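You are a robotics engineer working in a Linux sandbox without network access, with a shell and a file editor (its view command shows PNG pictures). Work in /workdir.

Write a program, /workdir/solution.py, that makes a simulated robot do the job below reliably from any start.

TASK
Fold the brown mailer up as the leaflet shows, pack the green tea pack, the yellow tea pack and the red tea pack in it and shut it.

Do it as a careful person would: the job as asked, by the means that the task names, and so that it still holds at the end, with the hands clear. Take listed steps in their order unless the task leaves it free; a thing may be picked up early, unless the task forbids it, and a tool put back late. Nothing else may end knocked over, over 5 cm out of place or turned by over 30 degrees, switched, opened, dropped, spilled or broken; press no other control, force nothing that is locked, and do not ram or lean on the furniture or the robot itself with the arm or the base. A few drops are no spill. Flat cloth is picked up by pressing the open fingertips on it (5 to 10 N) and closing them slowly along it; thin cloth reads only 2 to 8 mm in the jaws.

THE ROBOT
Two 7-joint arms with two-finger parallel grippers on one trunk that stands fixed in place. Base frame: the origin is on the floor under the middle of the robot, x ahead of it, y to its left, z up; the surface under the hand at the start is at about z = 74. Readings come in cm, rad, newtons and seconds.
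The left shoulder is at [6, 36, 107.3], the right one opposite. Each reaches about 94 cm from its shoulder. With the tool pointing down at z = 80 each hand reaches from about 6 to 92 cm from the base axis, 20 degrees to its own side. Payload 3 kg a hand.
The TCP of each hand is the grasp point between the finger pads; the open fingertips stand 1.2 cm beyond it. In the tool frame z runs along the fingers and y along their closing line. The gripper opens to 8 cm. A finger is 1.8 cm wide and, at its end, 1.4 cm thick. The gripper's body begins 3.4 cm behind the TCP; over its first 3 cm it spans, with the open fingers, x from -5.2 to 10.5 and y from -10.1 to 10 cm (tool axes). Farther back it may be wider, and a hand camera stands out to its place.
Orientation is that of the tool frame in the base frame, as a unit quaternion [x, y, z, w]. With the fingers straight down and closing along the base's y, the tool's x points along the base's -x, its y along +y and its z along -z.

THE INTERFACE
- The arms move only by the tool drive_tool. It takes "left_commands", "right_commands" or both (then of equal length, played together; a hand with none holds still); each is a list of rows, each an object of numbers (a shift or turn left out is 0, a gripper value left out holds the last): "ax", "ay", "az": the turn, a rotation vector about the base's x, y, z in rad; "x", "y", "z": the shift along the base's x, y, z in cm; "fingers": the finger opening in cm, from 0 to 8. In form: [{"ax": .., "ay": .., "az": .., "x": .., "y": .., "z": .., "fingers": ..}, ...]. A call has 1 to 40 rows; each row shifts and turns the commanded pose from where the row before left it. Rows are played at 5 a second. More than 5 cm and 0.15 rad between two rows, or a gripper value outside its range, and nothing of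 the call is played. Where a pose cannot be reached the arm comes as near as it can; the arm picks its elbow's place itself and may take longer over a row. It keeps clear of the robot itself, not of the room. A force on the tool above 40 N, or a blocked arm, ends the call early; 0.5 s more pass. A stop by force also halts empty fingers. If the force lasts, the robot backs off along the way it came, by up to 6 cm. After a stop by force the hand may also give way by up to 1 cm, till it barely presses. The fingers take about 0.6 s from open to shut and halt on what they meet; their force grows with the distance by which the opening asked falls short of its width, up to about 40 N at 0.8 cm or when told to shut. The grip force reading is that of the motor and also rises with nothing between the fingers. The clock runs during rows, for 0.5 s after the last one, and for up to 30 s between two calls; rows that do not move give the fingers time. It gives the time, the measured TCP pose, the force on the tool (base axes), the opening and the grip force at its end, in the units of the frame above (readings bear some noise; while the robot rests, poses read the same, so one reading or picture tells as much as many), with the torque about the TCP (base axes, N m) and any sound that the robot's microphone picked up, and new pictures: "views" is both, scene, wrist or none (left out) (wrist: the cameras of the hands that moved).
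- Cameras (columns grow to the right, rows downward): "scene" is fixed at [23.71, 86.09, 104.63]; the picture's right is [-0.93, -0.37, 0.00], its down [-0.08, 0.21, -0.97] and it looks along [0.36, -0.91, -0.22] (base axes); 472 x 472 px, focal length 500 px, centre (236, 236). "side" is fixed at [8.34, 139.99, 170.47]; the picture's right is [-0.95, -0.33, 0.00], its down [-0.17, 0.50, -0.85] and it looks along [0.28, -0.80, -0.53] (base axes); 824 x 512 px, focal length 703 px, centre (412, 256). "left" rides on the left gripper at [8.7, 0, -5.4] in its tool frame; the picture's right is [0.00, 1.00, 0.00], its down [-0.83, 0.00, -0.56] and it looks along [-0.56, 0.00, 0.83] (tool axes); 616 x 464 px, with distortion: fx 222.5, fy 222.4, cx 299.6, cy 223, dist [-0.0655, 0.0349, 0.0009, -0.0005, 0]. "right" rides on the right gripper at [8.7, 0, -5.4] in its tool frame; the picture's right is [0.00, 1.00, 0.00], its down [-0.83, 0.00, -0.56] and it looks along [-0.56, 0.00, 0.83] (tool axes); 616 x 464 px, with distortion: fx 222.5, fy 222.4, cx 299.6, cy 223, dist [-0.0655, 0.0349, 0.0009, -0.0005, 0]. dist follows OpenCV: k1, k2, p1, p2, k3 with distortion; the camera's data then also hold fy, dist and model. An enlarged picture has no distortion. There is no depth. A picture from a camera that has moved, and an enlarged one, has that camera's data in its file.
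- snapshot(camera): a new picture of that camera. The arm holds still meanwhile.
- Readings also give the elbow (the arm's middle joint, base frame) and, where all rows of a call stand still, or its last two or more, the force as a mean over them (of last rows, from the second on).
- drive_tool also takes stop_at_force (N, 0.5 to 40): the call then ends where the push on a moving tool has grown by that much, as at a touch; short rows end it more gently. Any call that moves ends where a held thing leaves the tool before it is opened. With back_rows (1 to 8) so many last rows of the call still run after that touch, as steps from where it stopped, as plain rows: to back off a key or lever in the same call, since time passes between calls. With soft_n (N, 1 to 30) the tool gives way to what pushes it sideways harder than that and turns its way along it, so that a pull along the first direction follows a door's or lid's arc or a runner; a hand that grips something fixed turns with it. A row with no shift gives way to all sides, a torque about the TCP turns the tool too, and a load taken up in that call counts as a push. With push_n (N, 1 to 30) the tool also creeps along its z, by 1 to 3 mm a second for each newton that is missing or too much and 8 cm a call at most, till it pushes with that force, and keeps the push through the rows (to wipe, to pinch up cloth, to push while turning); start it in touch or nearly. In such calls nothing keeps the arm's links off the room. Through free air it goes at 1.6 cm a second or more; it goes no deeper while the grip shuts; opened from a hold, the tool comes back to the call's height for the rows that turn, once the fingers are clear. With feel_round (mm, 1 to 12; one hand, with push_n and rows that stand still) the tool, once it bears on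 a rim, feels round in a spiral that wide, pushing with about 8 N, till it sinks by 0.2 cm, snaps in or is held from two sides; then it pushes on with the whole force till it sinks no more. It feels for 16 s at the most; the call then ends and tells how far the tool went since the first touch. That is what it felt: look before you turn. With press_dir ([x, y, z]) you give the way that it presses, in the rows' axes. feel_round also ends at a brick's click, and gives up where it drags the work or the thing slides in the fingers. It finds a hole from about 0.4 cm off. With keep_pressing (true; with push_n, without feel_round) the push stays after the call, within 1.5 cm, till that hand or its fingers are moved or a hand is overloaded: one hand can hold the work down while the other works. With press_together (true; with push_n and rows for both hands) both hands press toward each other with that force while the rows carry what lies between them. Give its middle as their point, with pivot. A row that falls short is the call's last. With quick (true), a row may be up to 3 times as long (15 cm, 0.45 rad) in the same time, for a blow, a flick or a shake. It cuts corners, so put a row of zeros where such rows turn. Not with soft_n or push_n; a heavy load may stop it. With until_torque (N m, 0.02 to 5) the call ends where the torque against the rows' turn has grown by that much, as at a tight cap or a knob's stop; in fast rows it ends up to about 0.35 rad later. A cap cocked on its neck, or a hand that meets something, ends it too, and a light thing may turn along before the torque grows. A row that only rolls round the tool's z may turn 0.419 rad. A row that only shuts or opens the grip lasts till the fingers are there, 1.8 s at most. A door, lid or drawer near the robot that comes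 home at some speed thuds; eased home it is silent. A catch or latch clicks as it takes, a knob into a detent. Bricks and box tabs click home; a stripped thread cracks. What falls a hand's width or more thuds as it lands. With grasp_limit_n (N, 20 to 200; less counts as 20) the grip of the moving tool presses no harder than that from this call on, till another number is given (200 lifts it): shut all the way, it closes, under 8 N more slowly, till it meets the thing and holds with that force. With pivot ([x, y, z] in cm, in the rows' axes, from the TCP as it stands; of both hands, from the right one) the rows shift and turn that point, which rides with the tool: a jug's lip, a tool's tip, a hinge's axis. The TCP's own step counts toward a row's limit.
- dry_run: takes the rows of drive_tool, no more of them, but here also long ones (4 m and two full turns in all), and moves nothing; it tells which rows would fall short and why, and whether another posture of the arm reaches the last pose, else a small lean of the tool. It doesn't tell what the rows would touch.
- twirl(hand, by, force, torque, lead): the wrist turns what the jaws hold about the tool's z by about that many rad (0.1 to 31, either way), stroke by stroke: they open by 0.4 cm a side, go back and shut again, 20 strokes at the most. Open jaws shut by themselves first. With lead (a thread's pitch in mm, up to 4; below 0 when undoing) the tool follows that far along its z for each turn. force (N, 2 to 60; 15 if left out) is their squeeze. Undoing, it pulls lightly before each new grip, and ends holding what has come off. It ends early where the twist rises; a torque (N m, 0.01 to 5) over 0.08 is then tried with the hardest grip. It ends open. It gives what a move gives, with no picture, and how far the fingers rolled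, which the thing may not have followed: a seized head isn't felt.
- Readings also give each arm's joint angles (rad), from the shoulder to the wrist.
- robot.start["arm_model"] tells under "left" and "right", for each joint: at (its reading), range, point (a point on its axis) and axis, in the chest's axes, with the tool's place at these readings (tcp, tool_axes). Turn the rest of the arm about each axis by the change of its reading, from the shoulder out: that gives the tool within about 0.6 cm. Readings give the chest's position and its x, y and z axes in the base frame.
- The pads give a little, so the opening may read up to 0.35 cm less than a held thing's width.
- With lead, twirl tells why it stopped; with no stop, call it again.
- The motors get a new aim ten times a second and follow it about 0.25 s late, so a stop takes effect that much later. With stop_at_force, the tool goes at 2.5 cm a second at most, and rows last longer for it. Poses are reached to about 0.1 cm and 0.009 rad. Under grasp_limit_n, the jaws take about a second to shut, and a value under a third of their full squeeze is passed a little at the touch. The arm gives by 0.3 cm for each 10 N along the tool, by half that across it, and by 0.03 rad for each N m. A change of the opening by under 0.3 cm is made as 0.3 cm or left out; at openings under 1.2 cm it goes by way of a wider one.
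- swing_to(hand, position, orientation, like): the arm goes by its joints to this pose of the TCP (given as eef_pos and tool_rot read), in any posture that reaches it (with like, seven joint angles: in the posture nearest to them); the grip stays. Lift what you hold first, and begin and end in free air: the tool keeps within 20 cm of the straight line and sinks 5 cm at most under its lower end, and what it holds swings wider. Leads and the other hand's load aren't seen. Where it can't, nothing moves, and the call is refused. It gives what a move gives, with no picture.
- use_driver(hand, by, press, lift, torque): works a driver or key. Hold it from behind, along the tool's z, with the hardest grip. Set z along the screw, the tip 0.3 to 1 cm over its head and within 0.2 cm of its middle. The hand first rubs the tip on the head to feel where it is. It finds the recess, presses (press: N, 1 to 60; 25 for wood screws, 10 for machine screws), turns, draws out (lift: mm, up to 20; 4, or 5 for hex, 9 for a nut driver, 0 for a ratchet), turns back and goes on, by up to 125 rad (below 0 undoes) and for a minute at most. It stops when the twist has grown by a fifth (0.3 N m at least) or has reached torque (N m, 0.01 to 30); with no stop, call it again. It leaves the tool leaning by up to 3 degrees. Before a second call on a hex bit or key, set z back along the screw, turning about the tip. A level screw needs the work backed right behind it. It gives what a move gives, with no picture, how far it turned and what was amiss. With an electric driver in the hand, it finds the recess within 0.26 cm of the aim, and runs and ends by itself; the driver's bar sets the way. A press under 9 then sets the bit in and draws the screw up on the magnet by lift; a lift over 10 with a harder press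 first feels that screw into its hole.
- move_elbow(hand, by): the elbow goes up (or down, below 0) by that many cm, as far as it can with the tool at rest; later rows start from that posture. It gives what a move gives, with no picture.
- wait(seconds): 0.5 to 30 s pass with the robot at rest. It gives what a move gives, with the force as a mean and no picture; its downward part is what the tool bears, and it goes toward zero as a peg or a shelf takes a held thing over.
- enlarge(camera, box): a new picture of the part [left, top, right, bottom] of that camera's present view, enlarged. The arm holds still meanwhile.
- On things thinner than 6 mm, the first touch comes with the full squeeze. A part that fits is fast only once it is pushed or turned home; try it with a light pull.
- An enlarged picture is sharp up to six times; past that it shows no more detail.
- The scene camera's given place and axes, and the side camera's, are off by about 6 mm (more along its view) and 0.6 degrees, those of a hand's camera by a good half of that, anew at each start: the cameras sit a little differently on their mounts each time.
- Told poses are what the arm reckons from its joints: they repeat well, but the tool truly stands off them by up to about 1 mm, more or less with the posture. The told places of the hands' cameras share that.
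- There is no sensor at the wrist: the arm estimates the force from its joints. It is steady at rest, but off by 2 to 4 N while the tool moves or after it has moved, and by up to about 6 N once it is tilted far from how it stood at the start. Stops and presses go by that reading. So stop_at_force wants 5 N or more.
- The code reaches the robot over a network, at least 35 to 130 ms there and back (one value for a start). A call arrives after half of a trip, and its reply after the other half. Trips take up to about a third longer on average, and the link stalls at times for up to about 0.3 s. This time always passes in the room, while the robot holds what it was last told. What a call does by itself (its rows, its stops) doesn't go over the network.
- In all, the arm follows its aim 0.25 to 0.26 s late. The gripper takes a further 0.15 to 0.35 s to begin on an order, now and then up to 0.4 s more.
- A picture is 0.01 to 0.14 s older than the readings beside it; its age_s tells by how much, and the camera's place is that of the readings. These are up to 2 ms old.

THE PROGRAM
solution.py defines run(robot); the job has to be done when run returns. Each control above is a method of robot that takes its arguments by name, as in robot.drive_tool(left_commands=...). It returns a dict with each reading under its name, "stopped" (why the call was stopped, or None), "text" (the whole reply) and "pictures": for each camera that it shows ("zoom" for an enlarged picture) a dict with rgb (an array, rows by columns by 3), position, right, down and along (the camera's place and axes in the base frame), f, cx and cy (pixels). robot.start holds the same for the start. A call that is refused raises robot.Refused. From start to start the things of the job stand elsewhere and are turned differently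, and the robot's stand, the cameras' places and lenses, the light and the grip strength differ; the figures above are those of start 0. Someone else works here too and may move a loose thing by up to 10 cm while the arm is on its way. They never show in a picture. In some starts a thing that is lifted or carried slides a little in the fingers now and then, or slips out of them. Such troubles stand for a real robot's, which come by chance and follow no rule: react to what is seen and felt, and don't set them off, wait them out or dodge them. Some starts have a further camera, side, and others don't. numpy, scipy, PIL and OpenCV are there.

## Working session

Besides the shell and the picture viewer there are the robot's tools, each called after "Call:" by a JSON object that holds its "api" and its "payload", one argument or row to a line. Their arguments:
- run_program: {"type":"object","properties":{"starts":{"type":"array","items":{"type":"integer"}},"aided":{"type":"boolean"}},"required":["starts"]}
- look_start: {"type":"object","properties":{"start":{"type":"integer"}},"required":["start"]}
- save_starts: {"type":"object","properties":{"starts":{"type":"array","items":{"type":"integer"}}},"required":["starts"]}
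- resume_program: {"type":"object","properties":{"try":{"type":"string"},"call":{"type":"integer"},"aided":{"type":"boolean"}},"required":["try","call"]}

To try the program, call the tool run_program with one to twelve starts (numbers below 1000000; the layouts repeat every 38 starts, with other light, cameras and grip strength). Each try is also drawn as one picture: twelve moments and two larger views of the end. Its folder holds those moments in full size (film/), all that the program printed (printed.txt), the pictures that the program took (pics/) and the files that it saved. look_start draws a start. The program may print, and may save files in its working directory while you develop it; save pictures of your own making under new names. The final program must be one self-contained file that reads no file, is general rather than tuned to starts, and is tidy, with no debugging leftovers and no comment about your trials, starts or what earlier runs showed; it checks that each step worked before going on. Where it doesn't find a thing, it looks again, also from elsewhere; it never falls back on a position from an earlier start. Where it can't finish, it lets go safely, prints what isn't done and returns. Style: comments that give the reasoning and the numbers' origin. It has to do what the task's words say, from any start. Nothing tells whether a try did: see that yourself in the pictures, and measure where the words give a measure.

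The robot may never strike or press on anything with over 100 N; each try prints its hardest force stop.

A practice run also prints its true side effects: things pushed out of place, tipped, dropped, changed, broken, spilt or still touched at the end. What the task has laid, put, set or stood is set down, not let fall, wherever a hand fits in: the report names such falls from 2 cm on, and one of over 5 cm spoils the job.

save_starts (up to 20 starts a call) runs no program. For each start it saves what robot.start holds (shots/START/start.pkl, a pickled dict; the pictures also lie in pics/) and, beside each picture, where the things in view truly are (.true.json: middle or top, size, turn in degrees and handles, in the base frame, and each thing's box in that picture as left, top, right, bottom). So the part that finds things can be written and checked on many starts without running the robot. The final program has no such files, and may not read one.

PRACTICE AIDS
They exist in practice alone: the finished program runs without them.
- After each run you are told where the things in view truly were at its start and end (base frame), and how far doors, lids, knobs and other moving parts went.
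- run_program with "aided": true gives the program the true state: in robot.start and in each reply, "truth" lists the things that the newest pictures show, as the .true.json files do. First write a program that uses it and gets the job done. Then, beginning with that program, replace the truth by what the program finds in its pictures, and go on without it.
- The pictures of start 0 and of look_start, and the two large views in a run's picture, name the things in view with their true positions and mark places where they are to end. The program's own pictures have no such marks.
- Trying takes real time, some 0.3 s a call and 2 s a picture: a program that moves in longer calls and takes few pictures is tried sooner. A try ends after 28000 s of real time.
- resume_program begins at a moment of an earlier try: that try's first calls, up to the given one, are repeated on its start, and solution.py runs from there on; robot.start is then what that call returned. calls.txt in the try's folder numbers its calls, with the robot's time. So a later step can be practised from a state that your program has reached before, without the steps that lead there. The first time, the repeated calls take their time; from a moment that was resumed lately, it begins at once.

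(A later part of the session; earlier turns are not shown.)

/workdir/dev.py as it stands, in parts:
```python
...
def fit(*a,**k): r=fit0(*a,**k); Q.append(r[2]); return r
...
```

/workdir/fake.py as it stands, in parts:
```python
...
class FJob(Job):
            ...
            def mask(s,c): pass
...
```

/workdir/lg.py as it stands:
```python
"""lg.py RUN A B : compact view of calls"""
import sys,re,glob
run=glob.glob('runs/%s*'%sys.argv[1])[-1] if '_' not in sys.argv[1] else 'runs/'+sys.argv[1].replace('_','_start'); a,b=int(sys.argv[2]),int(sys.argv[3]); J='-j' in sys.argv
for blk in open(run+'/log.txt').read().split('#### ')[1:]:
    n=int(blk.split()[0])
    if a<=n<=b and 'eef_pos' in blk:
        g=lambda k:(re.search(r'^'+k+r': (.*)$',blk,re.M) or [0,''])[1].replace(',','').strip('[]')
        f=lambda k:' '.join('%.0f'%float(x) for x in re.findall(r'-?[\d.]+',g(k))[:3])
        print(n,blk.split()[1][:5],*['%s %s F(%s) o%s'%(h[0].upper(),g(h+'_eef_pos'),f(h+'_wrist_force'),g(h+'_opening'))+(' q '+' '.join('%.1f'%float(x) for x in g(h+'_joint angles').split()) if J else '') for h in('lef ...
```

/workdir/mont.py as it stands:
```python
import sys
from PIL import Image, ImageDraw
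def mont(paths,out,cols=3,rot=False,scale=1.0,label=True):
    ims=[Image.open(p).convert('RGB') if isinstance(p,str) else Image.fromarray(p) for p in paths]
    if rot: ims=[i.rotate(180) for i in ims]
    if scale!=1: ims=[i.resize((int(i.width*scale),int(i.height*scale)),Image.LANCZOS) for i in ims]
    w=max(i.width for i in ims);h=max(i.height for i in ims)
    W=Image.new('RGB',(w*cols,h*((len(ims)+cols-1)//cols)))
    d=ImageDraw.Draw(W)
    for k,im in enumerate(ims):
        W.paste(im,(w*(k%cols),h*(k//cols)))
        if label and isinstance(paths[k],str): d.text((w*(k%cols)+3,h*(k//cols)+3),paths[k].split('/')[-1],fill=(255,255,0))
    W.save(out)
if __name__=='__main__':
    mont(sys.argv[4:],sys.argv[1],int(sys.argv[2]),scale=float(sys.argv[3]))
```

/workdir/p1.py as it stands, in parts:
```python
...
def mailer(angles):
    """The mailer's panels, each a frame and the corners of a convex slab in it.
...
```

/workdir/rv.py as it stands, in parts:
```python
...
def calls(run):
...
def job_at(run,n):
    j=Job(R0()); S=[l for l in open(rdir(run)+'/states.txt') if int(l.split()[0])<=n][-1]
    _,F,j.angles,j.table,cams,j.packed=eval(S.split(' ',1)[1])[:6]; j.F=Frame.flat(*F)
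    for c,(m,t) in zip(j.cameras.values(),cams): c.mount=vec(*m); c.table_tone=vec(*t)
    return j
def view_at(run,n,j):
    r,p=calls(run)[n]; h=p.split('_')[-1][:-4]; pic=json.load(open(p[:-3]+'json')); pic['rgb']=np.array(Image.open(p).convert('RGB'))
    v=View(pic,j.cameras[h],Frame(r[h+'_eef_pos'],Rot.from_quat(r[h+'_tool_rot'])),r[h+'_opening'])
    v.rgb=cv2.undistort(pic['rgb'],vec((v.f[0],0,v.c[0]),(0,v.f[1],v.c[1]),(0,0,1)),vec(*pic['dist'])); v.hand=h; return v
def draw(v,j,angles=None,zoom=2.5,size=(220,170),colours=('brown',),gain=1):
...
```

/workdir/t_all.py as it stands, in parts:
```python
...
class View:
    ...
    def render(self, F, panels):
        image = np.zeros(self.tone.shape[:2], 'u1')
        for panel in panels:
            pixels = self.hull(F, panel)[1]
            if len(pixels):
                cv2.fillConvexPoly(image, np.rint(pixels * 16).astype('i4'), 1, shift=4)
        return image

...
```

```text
truly, parts that move: brown mailer left lid wing turns from 90 (shut) to 0 (open) degrees: 0 at the start, 0 to 156.9 on the way, 91.7 at the end; brown mailer lid turns from 90 (shut) to 0 (open) degrees: -0 at the start, -1.7 to 91 on the way, 91 at the end; brown mailer left back ear turns from 90 (shut) to 0 (open) degrees: 0 at the start, 0 to 158.6 on the way, 89.5 at the end; brown mailer tuck flap turns from 90 (shut) to 0 (open) degrees: -0 at the start, -0.8 to 112.3 on the way, 88.6 at the end; brown mailer back wall turns from 90 (shut) to 0 (open) degrees: -0 at the start, -0 to 91.3 on the way, 91.2 at the end; brown mailer left outer wall turns from 90 (shut) to 0 (open) degrees: -0 at the start, -0 to 90 on the way, 89.5 at the end; brown mailer front wall turns from 90 (shut) to 0 (open) degrees: 0 at the start, 0 to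 91.9 on the way, 89.2 at the end; brown mailer left wall top turns from 90 (shut) to 0 (open) degrees: 0 at the start, 0 to 95.3 on the way, 88.5 at the end
Trying again, as the mailer is not where it was.
Trying again, as the mailer is not where it was.
Trying again, as the mailer is not where it was.
Trying again, as the mailer is not where it was.
Trying again, as the mailer is not where it was.
Trying again, as the mailer is not where it was.
STOP 500 shutting the lid the mailer is not where it was

start 43: the program ran to its end; ended at 875 s after 437 calls; force stops 0; side effects: none; picture: runs/117_start43/film.png
truly, at the start (base frame, cm): brown mailer middle [60.8, 0.4, 74.1], turned 155.0 degrees; green tea pack middle [57.0, 33.6, 75.5], turned -130.0 degrees; brown mailer inside top [60.6, 0.0, 74.3], turned 155.0 degrees; yellow tea pack middle [59.2, -33.1, 75.5], turned 65.0 degrees; red tea pack middle [70.7, -33.6, 75.5], turned 85.0 degrees; brown mailer right front ear middle [53.4, 13.3, 74.1], turned to -0.0 degrees (shut 90.0, open 0.0); brown mailer front wall middle [64.5, 8.4, 74.1], turned to 0.0 degrees (shut 90.0, open 0.0); brown mailer tuck flap middle [50.0, -23.0, 74.1], turned to -0.0 degrees (shut 90.0, open 0.0); brown mailer right outer wall middle [49.2, 5.7, 74.1], turned to -0.0 degrees (shut 90.0, open 0.0); brown mailer lid middle [53.5, -15.4, 74.1], turned to -0.0 degrees (shut 90.0, open 0.0); brown mailer right wall top middle [46.3, 7.1, 74.1], turned to 0.0 degrees (shut 90.0, open 0.0); brown mailer right lid wing middle [43.6, -11.0, 74.1], turned to 0.0 degrees (shut 90.0, open 0.0); brown mailer right inner wall middle [43.4, 8.4, 74.1], turned to 0.0 degrees (shut 90.0, open 0.0); brown mailer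 left front ear middle [75.4, 3.2, 74.1], turned to -0.0 degrees (shut 90.0, open 0.0); brown mailer left lid wing middle [63.3, -20.1, 74.1], turned to 0.0 degrees (shut 90.0, open 0.0); brown mailer back wall middle [57.1, -7.6, 74.1], turned to -0.0 degrees (shut 90.0, open 0.0)
truly, at the end (base frame, cm): brown mailer middle [54.2, -0.8, 74.1], turned -104.0 degrees; green tea pack middle [55.5, 5.1, 75.8], turned -104.0 degrees; brown mailer inside top [54.6, -0.9, 74.3], turned -104.0 degrees; yellow tea pack middle [54.3, 0.7, 75.8], turned 76.0 degrees; red tea pack middle [53.1, -5.0, 75.8], turned 77.0 degrees; brown mailer right wall top middle [52.0, -10.0, 80.0], turned to 88.1 degrees (shut 90.0, open 0.0); brown mailer left wall top middle [56.5, 8.5, 80.0], turned to 88.4 degrees (shut 90.0, open 0.0); brown mailer right outer wall middle [51.9, -10.3, 77.1], turned to 89.5 degrees (shut 90.0, open 0.0); brown mailer right lid wing middle [52.2, -9.0, 77.7], turned to 95.1 degrees (shut 90.0, open 0.0); brown mailer right back ear middle [55.1, -10.8, 76.9], turned to 89.5 degrees (shut 90.0, open 0.0); brown mailer right inner wall middle [52.1, -9.6, 77.1], turned to 91.2 degrees (shut 90.0, open 0.0); brown mailer right front ear middle [48.7, -9.2, 77.0], turned to 89.5 degrees (shut 90.0, open 0.0); brown mailer left front ear middle [53.2, 9.3, 77.0], turned to 89.5 degrees (shut 90.0, open 0.0); brown mailer left outer wall middle [56.5, 8.8, 77.1], turned to 89.5 degrees (shut 90.0, open 0.0); brown mailer left lid wing middle [56.2, 7.7, 77.7], turned to 90.4 degrees (shut 90.0, open 0.0); brown mailer left inner wall middle [56.4, 8.1, 77.1], turned to 90.9 degrees (shut 90.0, open 0.0)
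truly, parts that move: brown mailer right front ear turns from 90 (shut) to 0 (open) degrees: -0 at the start, -0 to 153.3 on the way, 89.5 at the end; brown mailer front wall turns from 90 (shut) to 0 (open) degrees: 0 at the start, 0 to 91.9 on the way, 89.1 at the end; brown mailer tuck flap turns from 90 (shut) to 0 (open) degrees: -0 at the start, -0.7 to 112.6 on the way, 89.6 at the end; brown mailer right outer wall turns from 90 (shut) to 0 (open) degrees: -0 at the start, -0 to 90.1 on the way, 89.5 at the end; brown mailer lid turns from 90 (shut) to 0 (open) degrees: -0 at the start, -1.7 to 90 on the way, 90 at the end; brown mailer right wall top turns from 90 (shut) to 0 (open) degrees: 0 at the start, 0 to 89.9 on the way, 88.1 at the end; brown mailer right lid wing turns from 90 (shut) to 0 (open) degrees: 0 at the start, 0 to 162.4 on the way, 95.1 at the end; brown mailer right inner wall turns from 90 (shut) to 0 (open) degrees: 0 at the start, 0 to 111.3 on the way, 91.2 at the end
done 437

start 44: the program ran to its end; ended at 922 s after 453 calls; force stops 0; side effects: none; picture: runs/117_start44/film.png
truly, at the start (base frame, cm): brown mailer middle [49.6, 1.2, 74.1], turned -103.0 degrees; green tea pack middle [72.7, 20.3, 75.5], turned -153.0 degrees; brown mailer inside top [50.0, 1.1, 74.3], turned -103.0 degrees; yellow tea pack middle [58.1, -29.8, 75.5], turned 71.0 degrees; red tea pack middle [75.8, -21.1, 75.5], turned -172.0 degrees; brown mailer left back ear middle [60.7, 11.1, 74.1], turned to 0.0 degrees (shut 90.0, open 0.0); brown mailer left lid wing middle [69.1, 7.9, 74.1], turned to 0.0 degrees (shut 90.0, open 0.0); brown mailer left inner wall middle [53.8, 19.9, 74.1], turned to 0.0 degrees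 (shut 90.0, open 0.0); brown mailer left wall top middle [53.1, 16.8, 74.1], turned to 0.0 degrees (shut 90.0, open 0.0); brown mailer left outer wall middle [52.4, 13.6, 74.1], turned to -0.0 degrees (shut 90.0, open 0.0); leaflet middle [90.3, 7.0, 87.3], turned -87.0 degrees; brown mailer right lid wing middle [64.3, -13.2, 74.1], turned to 0.0 degrees (shut 90.0, open 0.0); brown mailer right back ear middle [55.4, -12.5, 74.1], turned to 0.0 degrees (shut 90.0, open 0.0); brown mailer right inner wall middle [45.3, -17.5, 74.1], turned to 0.0 degrees (shut 90.0, open 0.0); brown mailer back wall middle [58.2, -0.7, 74.1], turned to -0.0 degrees (shut 90.0, open 0.0); brown mailer lid middle [66.6, -2.6, 74.1], turned to -0.0 degrees (shut 90.0, open 0.0)
truly, at the end (base frame, cm): brown mailer middle [53.7, -0.9, 74.1], turned -106.0 degrees; green tea pack middle [55.2, 4.7, 75.8], turned -107.0 degrees; brown mailer inside top [54.1, -1.0, 74.3], turned -106.0 degrees; yellow tea pack middle [54.1, 0.8, 75.8], turned 74.0 degrees; red tea pack middle [52.5, -5.0, 75.8], turned 74.0 degrees; brown mailer right wall top middle [51.1, -10.1, 80.0], turned to 89.7 degrees (shut 90.0, open 0.0); brown mailer left wall top middle [56.3, 8.2, 80.0], turned to 88.2 degrees (shut 90.0, open 0.0); brown mailer right outer wall middle [51.0, -10.4, 77.1], turned to 89.5 degrees (shut 90.0, open 0.0); brown mailer right back ear middle [54.2, -11.0, 76.9], turned to 89.5 degrees (shut 90.0, open 0.0); brown mailer right lid wing middle [51.3, -9.2, 77.6], turned to 92.4 degrees (shut 90.0, open 0.0); brown mailer right inner wall middle [51.2, -9.7, 77.1], turned to 89.6 degrees (shut 90.0, open 0.0); brown mailer right front ear middle [47.9, -9.2, 77.0], turned to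 89.5 degrees (shut 90.0, open 0.0); brown mailer left front ear middle [53.1, 9.1, 77.0], turned to 89.5 degrees (shut 90.0, open 0.0); brown mailer left outer wall middle [56.4, 8.6, 77.1], turned to 89.5 degrees (shut 90.0, open 0.0); brown mailer left lid wing middle [56.0, 7.3, 77.6], turned to 93.2 degrees (shut 90.0, open 0.0); brown mailer left inner wall middle [56.2, 7.9, 77.1], turned to 91.0 degrees (shut 90.0, open 0.0)
truly, parts that move: brown mailer left back ear turns from 90 (shut) to 0 (open) degrees: 0 at the start, 0 to 157 on the way, 89.5 at the end; brown mailer left lid wing turns from 90 (shut) to 0 (open) degrees: 0 at the start, 0 to 159.2 on the way, 93.2 at the end; brown mailer left inner wall turns from 90 (shut) to 0 (open) degrees: 0 at the start, 0 to 108.4 on the way, 91 at the end; brown mailer left wall top turns from 90 (shut) to 0 (open) degrees: 0 at the start, -0.1 to 89.4 on the way, 88.2 at the end; brown mailer left outer wall turns from 90 (shut) to 0 (open) degrees: -0 at the start, -0 to 90 on the way, 89.5 at the end; brown mailer right lid wing turns from 90 (shut) to 0 (open) degrees: 0 at the start, 0 to 157.9 on the way, 92.4 at the end; brown mailer right back ear turns from 90 (shut) to 0 (open) degrees: 0 at the start, 0 to 156.7 on the way, 89.5 at the end; brown mailer right inner wall turns from 90 (shut) to 0 (open) degrees: 0 at the start, 0 to 98.5 on the way, 89.6 at the end
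done 453

start 45: the program ran to its end; ended at 900 s after 441 calls; force stops 0; side effects: none; picture: runs/117_start45/film.png
truly, at the start (base frame, cm): brown mailer middle [56.6, 20.5, 74.1], turned -152.0 degrees; green tea pack middle [63.1, 47.7, 75.5], turned 19.0 degrees; brown mailer inside top [56.8, 20.2, 74.3], turned -152.0 degrees; yellow tea pack middle [50.9, -13.9, 75.5], turned -92.0 degrees; red tea pack middle [69.1, -12.7, 75.5], turned 8.0 degrees; brown mailer right lid wing middle [55.5, -0.1, 74.1], turned to 0.0 degrees (shut 90.0, open 0.0); brown mailer right back ear middle [50.1, 7.1, 74.1], turned to 0.0 degrees (shut 90.0, open 0.0); brown mailer front wall middle [52.5, 28.3, 74.1], turned to 0.0 degrees (shut 90.0, open 0.0); brown mailer right inner wall middle [39.8, 11.4, 74.1], turned to 0.0 degrees (shut 90.0, open 0.0); brown mailer right wall top middle [42.6, 12.9, 74.1], turned to 0.0 degrees (shut 90.0, open 0.0); brown mailer left front ear middle [63.2, 33.9, 74.1], turned to -0.0 degrees (shut 90.0, open 0.0); brown mailer right outer wall middle [45.4, 14.5, 74.1], turned to -0.0 degrees (shut 90.0, open 0.0); brown mailer lid middle [65.0, 5.2, 74.1], turned to -0.0 degrees (shut 90.0, open 0.0); brown mailer tuck flap middle [68.9, -2.1, 74.1], turned to -0.0 degrees (shut 90.0, open 0.0); brown mailer back wall middle [60.8, 12.8, 74.1], turned to -0.0 degrees (shut 90.0, open 0.0); brown mailer right front ear middle [41.9, 22.4, 74.1], turned to -0.0 degrees (shut 90.0, open 0.0)
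truly, at the end (base frame, cm): brown mailer middle [52.4, -0.6, 74.1], turned -108.0 degrees; green tea pack middle [54.2, 5.1, 75.8], turned 71.0 degrees; brown mailer inside top [52.7, -0.7, 74.3], turned -108.0 degrees; yellow tea pack middle [53.3, 1.1, 75.8], turned -109.0 degrees; red tea pack middle [51.5, -4.8, 75.8], turned -109.0 degrees; brown mailer right wall top middle [49.4, -9.6, 80.0], turned to 88.4 degrees (shut 90.0, open 0.0); brown mailer left wall top middle [55.3, 8.5, 80.0], turned to 87.9 degrees (shut 90.0, open 0.0); brown mailer right back ear middle [52.5, -10.6, 76.9], turned to 89.5 degrees (shut 90.0, open 0.0); brown mailer right outer wall middle [49.3, -10.0, 77.1], turned to 89.5 degrees (shut 90.0, open 0.0); brown mailer right lid wing middle [49.6, -8.7, 77.7], turned to 93.1 degrees (shut 90.0, open 0.0); brown mailer right inner wall middle [49.5, -9.3, 77.1], turned to 90.9 degrees (shut 90.0, open 0.0); brown mailer left front ear middle [52.2, 9.5, 77.0], turned to 89.5 degrees (shut 90.0, open 0.0); brown mailer right front ear middle [46.2, -8.6, 77.0], turned to 89.5 degrees (shut 90.0, open 0.0); brown mailer left outer wall middle [55.4, 8.8, 77.1], turned to 89.5 degrees (shut 90.0, open 0.0); brown mailer left lid wing middle [55.0, 7.6, 77.7], turned to 92.5 degrees (shut 90.0, open 0.0); brown mailer left inner wall middle [55.2, 8.1, 77.1], turned to 91.4 degrees (shut 90.0, open 0.0)
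truly, parts that move: brown mailer right lid wing turns from 90 (shut) to 0 (open) degrees: 0 at the start, 0 to 159 on the way, 93.1 at the end; brown mailer right back ear turns from 90 (shut) to 0 (open) degrees: 0 at the start, 0 to 153.3 on the way, 89.5 at the end; brown mailer front wall turns from 90 (shut) to 0 (open) degrees: 0 at the start, 0 to 91.8 on the way, 89.3 at the end; brown mailer right inner wall turns from 90 (shut) to 0 (open) degrees: 0 at the start, 0 to 107.3 on the way, 90.9 at the end; brown mailer right wall top turns from 90 (shut) to 0 (open) degrees: 0 at the start, 0 to 89.8 on the way, 88.4 at the end; brown mailer left front ear turns from 90 (shut) to 0 (open) degrees: -0 at the start, -0.6 to 159.2 on the way, 89.5 at the end; brown mailer right outer wall turns from 90 (shut) to 0 (open) degrees: -0 at the start, -0 to 89.9 on the way, 89.5 at the end; brown mailer lid turns from 90 (shut) to 0 (open) degrees: -0 at the start, -1.8 to 89.9 on the way, 89.9 at the end
done 441

start 46: the program ran to its end; ended at 928 s after 467 calls; force stops 0; side effects: none; picture: runs/117_start46/film.png
truly, at the start (base frame, cm): brown mailer middle [42.9, 9.9, 74.1], turned -97.0 degrees; green tea pack middle [60.4, 31.0, 75.5], turned 45.0 degrees; brown mailer inside top [43.3, 9.9, 74.3], turned -97.0 degrees; yellow tea pack middle [54.0, -22.5, 75.5], turned -46.0 degrees; red tea pack middle [41.6, -20.5, 75.5], turned 53.0 degrees; brown mailer left wall top middle [44.8, 25.8, 74.1], turned to 0.0 degrees (shut 90.0, open 0.0); brown mailer left inner wall middle [45.1, 29.0, 74.1], turned to 0.0 degrees (shut 90.0, open 0.0); brown mailer left outer wall middle [44.4, 22.6, 74.1], turned to -0.0 degrees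 (shut 90.0, open 0.0); brown mailer left back ear middle [52.9, 21.0, 74.1], turned to 0.0 degrees (shut 90.0, open 0.0); brown mailer left front ear middle [35.7, 23.0, 74.1], turned to -0.0 degrees (shut 90.0, open 0.0); brown mailer right back ear middle [50.1, -3.1, 74.1], turned to 0.0 degrees (shut 90.0, open 0.0); brown mailer left lid wing middle [61.6, 18.6, 74.1], turned to 0.0 degrees (shut 90.0, open 0.0); brown mailer right lid wing middle [59.1, -2.9, 74.1], turned to 0.0 degrees (shut 90.0, open 0.0); brown mailer back wall middle [51.7, 8.9, 74.1], turned to -0.0 degrees (shut 90.0, open 0.0); brown mailer front wall middle [34.2, 11.0, 74.1], turned to 0.0 degrees (shut 90.0, open 0.0); brown mailer right inner wall middle [40.7, -9.1, 74.1], turned to 0.0 degrees (shut 90.0, open 0.0)
truly, at the end (base frame, cm): brown mailer middle [48.9, -0.9, 74.1], turned -104.0 degrees; green tea pack middle [50.2, 4.8, 75.8], turned 76.0 degrees; brown mailer inside top [49.2, -1.0, 74.3], turned -104.0 degrees; yellow tea pack middle [49.2, 0.9, 75.8], turned -104.0 degrees; red tea pack middle [47.7, -5.0, 75.8], turned 76.0 degrees; brown mailer right wall top middle [46.5, -10.1, 80.0], turned to 89.7 degrees (shut 90.0, open 0.0); brown mailer left wall top middle [51.2, 8.3, 80.0], turned to 89.3 degrees (shut 90.0, open 0.0); brown mailer right back ear middle [49.7, -10.9, 76.9], turned to 89.5 degrees (shut 90.0, open 0.0); brown mailer right outer wall middle [46.5, -10.5, 77.1], turned to 89.5 degrees (shut 90.0, open 0.0); brown mailer right lid wing middle [46.7, -9.3, 77.7], turned to 91.3 degrees (shut 90.0, open 0.0); brown mailer right inner wall middle [46.6, -9.8, 77.1], turned to 89.6 degrees (shut 90.0, open 0.0); brown mailer left front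 ear middle [47.9, 9.1, 77.0], turned to 89.5 degrees (shut 90.0, open 0.0); brown mailer left outer wall middle [51.2, 8.7, 77.1], turned to 89.5 degrees (shut 90.0, open 0.0); brown mailer right front ear middle [43.3, -9.3, 77.0], turned to 89.5 degrees (shut 90.0, open 0.0); brown mailer left lid wing middle [50.9, 7.5, 77.7], turned to 91.2 degrees (shut 90.0, open 0.0); brown mailer left inner wall middle [51.1, 8.0, 77.1], turned to 90.0 degrees (shut 90.0, open 0.0)
truly, parts that move: brown mailer left wall top turns from 90 (shut) to 0 (open) degrees: 0 at the start, 0 to 99.3 on the way, 89.3 at the end; brown mailer left inner wall turns from 90 (shut) to 0 (open) degrees: 0 at the start, 0 to 102.2 on the way, 90 at the end; brown mailer left outer wall turns from 90 (shut) to 0 (open) degrees: -0 at the start, -0.1 to 90.4 on the way, 89.5 at the end; brown mailer left back ear turns from 90 (shut) to 0 (open) degrees: 0 at the start, 0 to 156.9 on the way, 89.5 at the end; brown mailer left front ear turns from 90 (shut) to 0 (open) degrees: -0 at the start, -1.1 to 158.3 on the way, 89.5 at the end; brown mailer right back ear turns from 90 (shut) to 0 (open) degrees: 0 at the start, 0 to 157.4 on the way, 89.5 at the end; brown mailer left lid wing turns from 90 (shut) to 0 (open) degrees: 0 at the start, 0 to 155.7 on the way, 91.2 at the end; brown mailer right lid wing turns from 90 (shut) to 0 (open) degrees: 0 at the start, 0 to 156.3 on the way, 91.3 at the end
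Trying again, as the right hand has not got the yellow pack.
done 467

start 47: the program ran to its end; ended at 930 s after 457 calls; force stops 0; side effects: none; picture: runs/117_start47/film.png
truly, at the start (base frame, cm): brown mailer middle [64.7, 7.1, 74.1], turned 121.0 degrees; green tea pack middle [68.8, 31.9, 75.5], turned 54.0 degrees; brown mailer inside top [64.4, 6.9, 74.3], turned 121.0 degrees; yellow tea pack middle [52.2, -28.6, 75.5], turned 71.0 degrees; red tea pack middle [69.4, -22.2, 75.5], turned -167.0 degrees; brown mailer left lid wing middle [55.2, -11.2, 74.1], turned to 0.0 degrees (shut 90.0, open 0.0); brown mailer right back ear middle [51.0, 13.0, 74.1], turned to 0.0 degrees (shut 90.0, open 0.0); brown mailer right inner wall middle [54.8, 23.5, 74.1], turned to 0.0 degrees (shut 90.0, open 0.0); brown mailer right wall top middle [56.5, 20.8, 74.1], turned to 0.0 degrees (shut 90.0, open 0.0); brown mailer right outer wall middle [58.1, 18.0, 74.1], turned to -0.0 degrees (shut 90.0, open 0.0); brown mailer right lid wing middle [44.1, 7.3, 74.1], turned to 0.0 degrees (shut 90.0, open 0.0); brown mailer left back ear middle [63.5, -7.8, 74.1], turned to 0.0 degrees (shut 90.0, open 0.0); brown mailer right front ear middle [65.9, 21.9, 74.1], turned to -0.0 degrees (shut 90.0, open 0.0); brown mailer back wall middle [57.1, 2.5, 74.1], turned to -0.0 degrees (shut 90.0, open 0.0); brown mailer tuck flap middle [42.7, -6.2, 74.1], turned to -0.0 degrees (shut 90.0, open 0.0); brown mailer lid middle [49.8, -1.9, 74.1], turned to -0.0 degrees (shut 90.0, open 0.0)
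truly, at the end (base frame, cm): brown mailer middle [53.7, -0.7, 74.1], turned -103.0 degrees; green tea pack middle [54.9, 5.2, 75.8], turned 77.0 degrees; brown mailer inside top [54.1, -0.8, 74.3], turned -103.0 degrees; yellow tea pack middle [54.2, 1.0, 75.8], turned 76.0 degrees; red tea pack middle [52.9, -4.9, 75.8], turned 77.0 degrees; brown mailer right wall top middle [51.5, -10.0, 80.0], turned to 87.2 degrees (shut 90.0, open 0.0); brown mailer left wall top middle [55.9, 8.6, 80.0], turned to 88.6 degrees (shut 90.0, open 0.0); brown mailer right outer wall middle [51.5, -10.3, 77.1], turned to 89.5 degrees (shut 90.0, open 0.0); brown mailer right lid wing middle [51.7, -9.0, 77.7], turned to 94.4 degrees (shut 90.0, open 0.0); brown mailer right back ear middle [54.7, -10.7, 76.9], turned to 89.5 degrees (shut 90.0, open 0.0); brown mailer right inner wall middle [51.6, -9.6, 77.1], turned to 92.1 degrees (shut 90.0, open 0.0); brown mailer right front ear middle [48.3, -9.2, 77.0], turned to 89.5 degrees (shut 90.0, open 0.0); brown mailer left front ear middle [52.6, 9.3, 77.0], turned to 89.5 degrees (shut 90.0, open 0.0); brown mailer left outer wall middle [55.9, 8.9, 77.1], turned to 89.5 degrees (shut 90.0, open 0.0); brown mailer left lid wing middle [55.6, 7.8, 77.7], turned to 89.9 degrees (shut 90.0, open 0.0); brown mailer left inner wall middle [55.8, 8.2, 77.1], turned to 90.7 degrees (shut 90.0, open 0.0)
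truly, parts that move: brown mailer left lid wing turns from 90 (shut) to 0 (open) degrees: 0 at the start, 0 to 155.4 on the way, 89.9 at the end; brown mailer right back ear turns from 90 (shut) to 0 (open) degrees: 0 at the start, 0 to 154.6 on the way, 89.5 at the end; brown mailer right inner wall turns from 90 (shut) to 0 (open) degrees: 0 at the start, 0 to 111.7 on the way, 92.1 at the end; brown mailer right wall top turns from 90 (shut) to 0 (open) degrees: 0 at the start, -0.1 to 89 on the way, 87.2 at the end; brown mailer right outer wall turns from 90 (shut) to 0 (open) degrees: -0 at the start, -0 to 90.3 on the way, 89.5 at the end; brown mailer right lid wing turns from 90 (shut) to 0 (open) degrees: 0 at the start, 0 to 161.2 on the way, 94.4 at the end; brown mailer left back ear turns from 90 (shut) to 0 (open) degrees: 0 at the start, 0 to 159.3 on the way, 89.5 at the end; brown mailer right front ear turns from 90 (shut) to 0 (open) degrees: -0 at the start, -0 to 155.8 on the way, 89.5 at the end
done 457

start 48: the program ran to its end; ended at 898 s after 438 calls; force stops 0; side effects: none; picture: runs/117_start48/film.png
truly, at the start (base frame, cm): brown mailer middle [59.3, -14.4, 74.1], turned -26.0 degrees; green tea pack middle [60.6, 32.2, 75.5], turned -113.0 degrees; brown mailer inside top [59.5, -14.1, 74.3], turned -26.0 degrees; yellow tea pack middle [50.3, -33.0, 75.5], turned -146.0 degrees; red tea pack middle [53.3, -49.2, 75.5], turned 131.0 degrees; brown mailer left lid wing middle [57.3, 6.1, 74.1], turned to 0.0 degrees (shut 90.0, open 0.0); brown mailer left back ear middle [52.3, -1.3, 74.1], turned to 0.0 degrees (shut 90.0, open 0.0); brown mailer right front ear middle [66.4, -27.5, 74.1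], turned to -0.0 degrees (shut 90.0, open 0.0); brown mailer lid middle [67.0, 1.3, 74.1], turned to -0.0 degrees (shut 90.0, open 0.0); brown mailer tuck flap middle [70.6, 8.7, 74.1], turned to -0.0 degrees (shut 90.0, open 0.0); brown mailer front wall middle [55.5, -22.3, 74.1], turned to 0.0 degrees (shut 90.0, open 0.0); brown mailer back wall middle [63.2, -6.5, 74.1], turned to -0.0 degrees (shut 90.0, open 0.0); brown mailer left wall top middle [45.0, -7.4, 74.1], turned to 0.0 degrees (shut 90.0, open 0.0); brown mailer left outer wall middle [47.9, -8.8, 74.1], turned to -0.0 degrees (shut 90.0, open 0.0); brown mailer left inner wall middle [42.1, -6.0, 74.1], turned to 0.0 degrees (shut 90.0, open 0.0); brown mailer right outer wall middle [70.8, -20.0, 74.1], turned to -0.0 degrees (shut 90.0, open 0.0)
truly, at the end (base frame, cm): brown mailer middle [54.6, -0.5, 74.1], turned -105.0 degrees; green tea pack middle [56.2, 5.0, 75.8], turned -106.0 degrees; brown mailer inside top [55.0, -0.6, 74.3], turned -105.0 degrees; yellow tea pack middle [55.0, 1.2, 75.8], turned -105.0 degrees; red tea pack middle [53.4, -4.6, 75.8], turned 74.0 degrees; brown mailer right wall top middle [52.1, -9.7, 80.0], turned to 87.7 degrees (shut 90.0, open 0.0); brown mailer left wall top middle [57.1, 8.6, 80.0], turned to 87.8 degrees (shut 90.0, open 0.0); brown mailer right outer wall middle [52.0, -10.0, 77.1], turned to 89.5 degrees (shut 90.0, open 0.0); brown mailer right lid wing middle [52.3, -8.9, 77.7], turned to 91.8 degrees (shut 90.0, open 0.0); brown mailer right back ear middle [55.2, -10.6, 76.9], turned to 89.5 degrees (shut 90.0, open 0.0); brown mailer right inner wall middle [52.2, -9.4, 77.1], turned to 91.6 degrees (shut 90.0, open 0.0); brown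 mailer left front ear middle [53.9, 9.5, 77.0], turned to 89.5 degrees (shut 90.0, open 0.0); brown mailer right front ear middle [48.9, -8.8, 77.0], turned to 89.5 degrees (shut 90.0, open 0.0); brown mailer left outer wall middle [57.2, 9.0, 77.1], turned to 89.5 degrees (shut 90.0, open 0.0); brown mailer left lid wing middle [56.8, 7.8, 77.7], turned to 92.3 degrees (shut 90.0, open 0.0); brown mailer left inner wall middle [57.0, 8.3, 77.1], turned to 91.5 degrees (shut 90.0, open 0.0)
truly, parts that move: brown mailer left lid wing turns from 90 (shut) to 0 (open) degrees: 0 at the start, 0 to 157.7 on the way, 92.3 at the end; brown mailer left back ear turns from 90 (shut) to 0 (open) degrees: 0 at the start, 0 to 153.8 on the way, 89.5 at the end; brown mailer right front ear turns from 90 (shut) to 0 (open) degrees: -0 at the start, -0 to 157.7 on the way, 89.5 at the end; brown mailer lid turns from 90 (shut) to 0 (open) degrees: -0 at the start, -2.1 to 89.9 on the way, 89.9 at the end; brown mailer tuck flap turns from 90 (shut) to 0 (open) degrees: -0 at the start, -0.7 to 112.1 on the way, 89.7 at the end; brown mailer front wall turns from 90 (shut) to 0 (open) degrees: 0 at the start, 0 to 91.9 on the way, 89.1 at the end; brown mailer back wall turns from 90 (shut) to 0 (open) degrees: -0 at the start, -0.2 to 91.3 on the way, 91.2 at the end; brown mailer left wall top turns from 90 (shut) to 0 (open) degrees: 0 at the start, 0 to 89.2 on the way, 87.8 at the end
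done 438

start 49: the program ran to its end; ended at 888 s after 436 calls; force stops 0; side effects: none; picture: runs/117_start49/film.png
truly, at the start (base frame, cm): brown mailer middle [58.1, 1.6, 74.1], turned 131.0 degrees; green tea pack middle [70.6, 41.5, 75.5], turned -73.0 degrees; brown mailer inside top [57.8, 1.3, 74.3], turned 131.0 degrees; yellow tea pack middle [61.9, -24.0, 75.5], turned 62.0 degrees; red tea pack middle [85.5, -19.9, 75.5], turned -111.0 degrees; brown mailer left lid wing middle [51.9, -18.1, 74.1], turned to 0.0 degrees (shut 90.0, open 0.0); brown mailer left back ear middle [59.4, -13.2, 74.1], turned to 0.0 degrees (shut 90.0, open 0.0); brown mailer right front ear middle [56.7, 16.4, 74.1], turned to -0.0 degrees (shut 90.0, open 0.0); brown mailer front wall middle [64.7, 7.3, 74.1], turned to 0.0 degrees (shut 90.0, open 0.0); brown mailer tuck flap middle [38.6, -15.2, 74.1], turned to -0.0 degrees (shut 90.0, open 0.0); brown mailer lid middle [44.9, -9.8, 74.1], turned to -0.0 degrees (shut 90.0, open 0.0); brown mailer left inner wall middle [70.6, -12.9, 74.1], turned to 0.0 degrees (shut 90.0, open 0.0); brown mailer left wall top middle [68.5, -10.5, 74.1], turned to 0.0 degrees (shut 90.0, open 0.0); brown mailer left outer wall middle [66.4, -8.0, 74.1], turned to -0.0 degrees (shut 90.0, open 0.0); brown mailer right outer wall middle [49.7, 11.3, 74.1], turned to -0.0 degrees (shut 90.0, open 0.0); brown mailer right wall top middle [47.6, 13.7, 74.1], turned to 0.0 degrees (shut 90.0, open 0.0)
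truly, at the end (base frame, cm): brown mailer middle [54.1, -0.7, 74.1], turned -104.0 degrees; green tea pack middle [55.2, 5.4, 75.8], turned -104.0 degrees; brown mailer inside top [54.5, -0.8, 74.3], turned -104.0 degrees; yellow tea pack middle [54.4, 1.2, 75.8], turned 76.0 degrees; red tea pack middle [52.8, -4.7, 75.8], turned -104.0 degrees; brown mailer right wall top middle [51.8, -9.9, 80.0], turned to 88.8 degrees (shut 90.0, open 0.0); brown mailer left wall top middle [56.5, 8.5, 80.0], turned to 88.3 degrees (shut 90.0, open 0.0); brown mailer right outer wall middle [51.8, -10.3, 77.1], turned to 89.5 degrees (shut 90.0, open 0.0); brown mailer right back ear middle [55.0, -10.7, 76.9], turned to 89.5 degrees (shut 90.0, open 0.0); brown mailer right lid wing middle [52.1, -9.0, 77.6], turned to 93.8 degrees (shut 90.0, open 0.0); brown mailer right inner wall middle [51.9, -9.6, 77.1], turned to 90.5 degrees (shut 90.0, open 0.0); brown mailer right front ear middle [48.6, -9.1, 77.0], turned to 89.5 degrees (shut 90.0, open 0.0); brown mailer left front ear middle [53.2, 9.3, 77.0], turned to 89.5 degrees (shut 90.0, open 0.0); brown mailer left outer wall middle [56.5, 8.9, 77.1], turned to 89.5 degrees (shut 90.0, open 0.0); brown mailer left lid wing middle [56.2, 7.6, 77.6], turned to 92.4 degrees (shut 90.0, open 0.0); brown mailer left inner wall middle [56.4, 8.2, 77.1], turned to 91.0 degrees (shut 90.0, open 0.0)
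truly, parts that move: brown mailer left lid wing turns from 90 (shut) to 0 (open) degrees: 0 at the start, 0 to 157.5 on the way, 92.4 at the end; brown mailer left back ear turns from 90 (shut) to 0 (open) degrees: 0 at the start, 0 to 158 on the way, 89.5 at the end; brown mailer right front ear turns from 90 (shut) to 0 (open) degrees: -0 at the start, -0 to 155.1 on the way, 89.5 at the end; brown mailer front wall turns from 90 (shut) to 0 (open) degrees: 0 at the start, 0 to 91.9 on the way, 89.2 at the end; brown mailer tuck flap turns from 90 (shut) to 0 (open) degrees: -0 at the start, -0.7 to 111.9 on the way, 88.5 at the end; brown mailer lid turns from 90 (shut) to 0 (open) degrees: -0 at the start, -1.7 to 91 on the way, 91 at the end; brown mailer left inner wall turns from 90 (shut) to 0 (open) degrees: 0 at the start, 0 to 107.5 on the way, 91 at the end; brown mailer left wall top turns from 90 (shut) to 0 (open) degrees: 0 at the start, 0 to 96.2 on the way, 88.3 at the end
done 436
```

```bash
cd /workdir && python nv.py 117 | cut -c1-700; python nv.py 117_42 440 -a | head -30
```

```text
## 117_start39 (30,79,-69,54) 14:asy 21:LET_GO 27:asy 43:asr 59:asg 75:ear 101:slide 118:ear 143:ear 168:walls 201:roll1 215:lock1 cc 226 top89 bw88 226:ch 236:ear4 246:roll- 260:lock- cc 270 top88 bw88 280:ing 304:iny 334:inr 360:wing1 386:wing- LLW=94 412:t1 432:t2 448:shut lid90
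## 117_start41 (30,77,-60,64) 14:asg 30:asy 47:asr 64:ear 89:slide 106:ear 131:ear 156:walls 189:roll1 203:lock1 cc 214 top89 bw88 214:ch 224:ear4 234:roll- 248:lock- cc 258 top89 bw87 268:ing 291:iny 321:inr 347:wing1 373:wing- 399:t1 419:t2 435:shut lid90
## 117_start42 (35,85,-50,74) q0.77 q0.77 16:asy 32:asr 52:ear 76:slide 93:ear 118:ear 143:walls 176:roll1 190:lock1 cc 201 top90 bw88 201:ch 211:ear4 221:roll- 235:lock- cc 245 top89 bw87 255:ing 278:iny 308:inr 333:wing1 359:wing- 385:t1 405:t2 421:shut lid90 q0.74 440:shut c.63 443:LET_GO q0.73 449:shut c.49 452:LET_GO q0.75 458:shut c.51 461:LET_GO q0.76 467:shut c.49 470:LET_GO q0.77 476:shut c.63 479:LET_GO q0.75 485:shut c.50 488:LET_GO q0.76 495:shut c.52 498:LET_GO
## 117_start43 (40,90,-60,64) 14:asg 31:asy 47:ear 71:slide 88:ear 113:ear 138:walls 171:roll1 185:lock1 cc 196 top89 bw88 196:ch 206:ear4 216:roll- 230:lock- cc 240 top89 bw88 250:ing 274:iny 304:inr 330:wing1 RLW=95 356:wing- 382:t1 402:t2 418:shut lid90
## 117_start44 (35,81,-60,64) 14:asy 30:asr 47:asg 64:ear 89:slide 104:ear 129:ear 154:walls 187:roll1 201:lock1 cc 212 top90 bw87 212:ch 222:ear4 232:roll- 246:lock- cc 256 top89 bw88 266:ing 290:iny 320:inr 346:wing1 372:wing- 398:t1 418:t2 434:shut lid90
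## 117_start45 (35,80,-50,74) 17:asy 34:asr 51:ear 75:slide 92:ear 117:ear 142:walls 175:roll1 189:lock1 cc 200 top89 bw88 200:ch 210:ear4 220:roll- 234:lock- cc 244 top88 bw88 254:ing 278:iny 308:inr 334:wing1 360:wing- 386:t1 406:t2 422:shut lid90
## 117_start46 (30,77,-50,74) 15:asg 31:asy 38:LET_GO 44:asy 61:asr 78:ear 103:slide 118:ear 143:ear 168:walls 201:roll1 215:lock1 cc 226 top90 bw87 226:ch 236:ear4 246:roll- 260:lock- cc 270 top89 bw88 280:ing 304:iny 334:inr 360:wing1 386:wing- 412:t1 TF=22 432:t2 448:shut lid90
## 117_start47 (40,90,-65,59) 15:asg 32:asy 48:asr 65:ear 91:slide 108:ear 133:ear 158:walls 191:roll1 205:lock1 cc 216 top88 bw88 216:ch 226:ear4 236:roll- 250:lock- cc 260 top89 bw87 270:ing 294:iny 324:inr 350:wing1 RLW=94 376:wing- 402:t1 422:t2 438:shut lid90
## 117_start48 (40,89,-70,54) 17:asy 33:asg 49:ear 73:slide 90:ear 115:ear 140:walls 173:roll1 187:lock1 cc 198 top88 bw88 198:ch 208:ear4 218:roll- 232:lock- cc 242 top88 bw87 252:ing 276:iny 305:inr 331:wing1 357:wing- 383:t1 q0.72 403:t2 q0.75 419:shut lid90
## 117_start49 (40,87,-60,64) 14:asy 30:asr 46:ear 71:slide 88:ear 113:ear 138:walls 171:roll1 185:lock1 cc 196 top90 bw88 196:ch 206:ear4 216:roll- 230:lock- cc 240 top88 bw87 250:ing 273:iny 303:inr 329:wing1 RLW=94 355:wing- 381:t1 401:t2 417:shut lid90
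## 117_start42
440 measure lid 90
440 locate q0.74 [54.2 -0.74] -106.3 off [-0.04 -0.02] 0.3 lid=47 LFE=90 LIW=91 LLW=92 LOW=90 LWT=88 RBE=90 RFE=90 RIW=90 RLW=92 ROW=90 RWT=89
440 measure ('wing',1) 100
440 measure ('wing',-1) 96
440 measure tuck 93
440 >> shut_lid
443 confirm 0.63
443 >> let_go
449 locate q0.73 [54.21 -0.66] -106.4 off [0.04 0.] 0.4 lid=47 LFE=90 LIW=91 LLW=92 LOW=90 LWT=88 RBE=90 RFE=90 RIW=90 RLW=92 ROW=90 RWT=89
449 measure ('wing',1) 100
449 measure ('wing',-1) 96
449 measure tuck 93
449 >> shut_lid
452 confirm 0.49
452 >> let_go
458 locate q0.75 [54.19 -0.68] -106.3 off [0.02 0.02] 0.3 lid=47 LFE=90 LIW=91 LLW=92 LOW=90 LWT=88 RBE=90 RFE=90 RIW=90 RLW=92 ROW=90 RWT=89
458 measure ('wing',1) 100
458 measure ('wing',-1) 96
458 measure tuck 93
458 >> shut_lid
461 confirm 0.51
461 >> let_go
464 drift r [0.14 -0.03 0.14]
467 locate q0.76 [54.2 -0.7] -106.2 off [0. 0.] 0.2 lid=47 LFE=90 LIW=91 LLW=92 LOW=90 LWT=88 RBE=90 RFE=90 RIW=90 RLW=92 ROW=90 RWT=89
467 measure ('wing',1) 100
467 measure ('wing',-1) 96
467 measure tuck 93
467 >> shut_lid
468 drift r [0.17 0.06 0.14]
```

```bash
cd /workdir && cat > t.py <<'E'
from rv import *
run='117_42'
j=job_at(run,436); C=calls(run)
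ns=[n for n in range(434,441) if C.get(n,[0,0])[1]]; print(ns,j.angles['lid'],j.angles['tuck'])
j.views=[view_at(run,n,j) for n in ns[-2:]]
out=[]
for a in range(20,96,6):
    P=mailer({**j.angles,'lid':a}); out.append(sum((abs(v.render(j.F,P)-v.mask('brown'))*v.free).sum() for v in j.views))
print((np.array(out)-min(out)).round())
for loose in ((),['lid']):
    F,A,q=fit(j.views,mailer,j.angles,'brown',j.F,loose); print(F.p,F.yaw,A['lid'],q)
mont([draw(v,j,size=(260,200),zoom=2.2) for v in j.views],'m1.png',2)
E
python t.py
```

```text
[438, 439] 90.0 90.0
[3848. 3240. 2778. 2264. 1672. 1209. 1045.  863.  639.  407.  148.    0.
    0.]
[54.2  -0.74 74.  ] -106.26789844703858 90.0 0.9010025062656641
[54.2  -0.74 74.  ] -106.30605281878938 47.028341498037555 0.7427616926503341
```

View /workdir/m1.png

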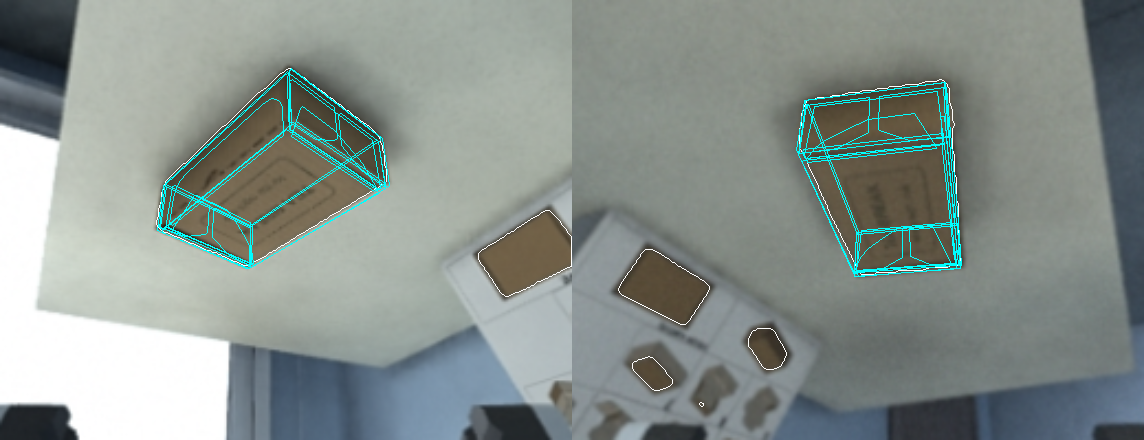

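```bash
cd /workdir && python nv.py 117_39 14 -a | head -12; python lg.py 117_39 15 22 | cut -c1-140;  python nv.py 117_46 31 -a | head -12; python lg.py 117_46 33 39 | cut -c1-140
```

```text
## 117_start39
14 locate q0.92 [47.13 -4.62] -87.9 off [0.08 -0.14] -0.1
14 locate q0.92 [47.13 -4.62] -87.9 off [0.08 -0.14] -0.1
14 pack green [62.21 18.17] q0.88 3.0 off [-0.19 0.11] 0
14 pack yellow [37.29 -37.73] q0.91 3.0 off [0.02 -0.07] 0
14 pack red [64.23 -23.38] q0.97 3.0 off [-0.04 0.23] -1
14 >> set_aside yellow
17 pack yellow [37.4 -37.96] q1.00 3.0 off [-0.12 0.14] -0
18 moved yellow tea pack [37.3,-37.8,75.5] [33.8,-31.3,75.5] -9.0 0
21 >> let_go
27 locate q0.92 [47.13 -4.64] -87.8 off [0.06 -0.13] -0.2
27 measure ('ear',-1,1) 5
15 drive L 48.96 30.99 107.0 F(-0 -2 -1) o8.0 R 37.26 -37.7 88.72 F(0 0 0) o5.5
16 drive L 48.96 31.0 106.99 F(-1 -1 -0) o8.0 R 37.28 -37.73 82.71 F(0 0 -0) o5.5
18 drive L 48.95 31.0 107.0 F(-1 -0 -1) o8.0 R 37.31 -37.97 79.23 F(-0 -0 1) o5.5
19 drive L 48.95 31.0 107.0 F(-2 -0 -2) o8.0 R 37.35 -37.93 76.72 F(0 -0 0) o5.5
20 drive L 48.96 31.0 106.99 F(-2 -0 -2) o8.0 R 37.36 -37.93 76.71 F(0 -0 0) o0.0
21 drive L 48.96 31.0 106.99 F(-2 -0 -2) o8.0 R 37.36 -37.93 76.71 F(0 -0 0) o8.0
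22 drive L 48.96 31.0 106.99 F(-1 -0 -2) o8.0 R 38.09 -38.02 82.67 F(-1 1 0) o8.0
## 117_start46
31 locate q0.97 [42.87 9.95] -96.7 off [0.05 0.03] -0.3
31 locate q0.97 [42.87 9.95] -96.7 off [0.05 0.03] -0.3
31 pack green [65.1 36.17] q0.97 3.0 off [-0.19 -0.04] -1
31 pack yellow [54.04 -22.58] q0.97 3.0 off [0.09 -0.03] 0
31 pack red [41.52 -20.54] q1.00 3.0 off [0.08 -0.04] 0
31 >> set_aside yellow
34 pack yellow [53.92 -22.7] q1.00 3.0 off [-0.09 0.19] 0
35 moved yellow tea pack [54.0,-22.5,75.5] [46.9,-29.3,75.5] -45.0 0
38 >> let_go
44 locate q0.97 [42.87 9.95] -96.7 off [0.05 0.03] -0.3
44 locate q0.97 [42.87 9.95] -96.7 off [0.05 0.03] -0.3
33 drive L 48.99 31.05 106.97 F(1 -0 0) o7.96 R 54.06 -22.57 82.76 F(-2 -1 1) o5.49
35 drive L 48.99 31.05 106.97 F(0 0 0) o7.96 R 53.92 -22.76 79.27 F(-0 0 0) o5.49
36 drive L 48.99 31.05 106.97 F(1 1 1) o7.96 R 53.93 -22.71 76.7 F(-2 -1 -0) o5.49
37 drive L 48.99 31.05 106.97 F(0 0 0) o7.96 R 53.93 -22.71 76.71 F(-2 -1 -0) o0.0
38 drive L 48.99 31.05 106.97 F(1 0 0) o7.96 R 53.93 -22.71 76.71 F(-2 -1 -0) o7.96
39 drive L 48.99 31.05 106.97 F(0 -0 0) o7.96 R 53.9 -22.75 82.72 F(-3 -1 -1) o7.96
```

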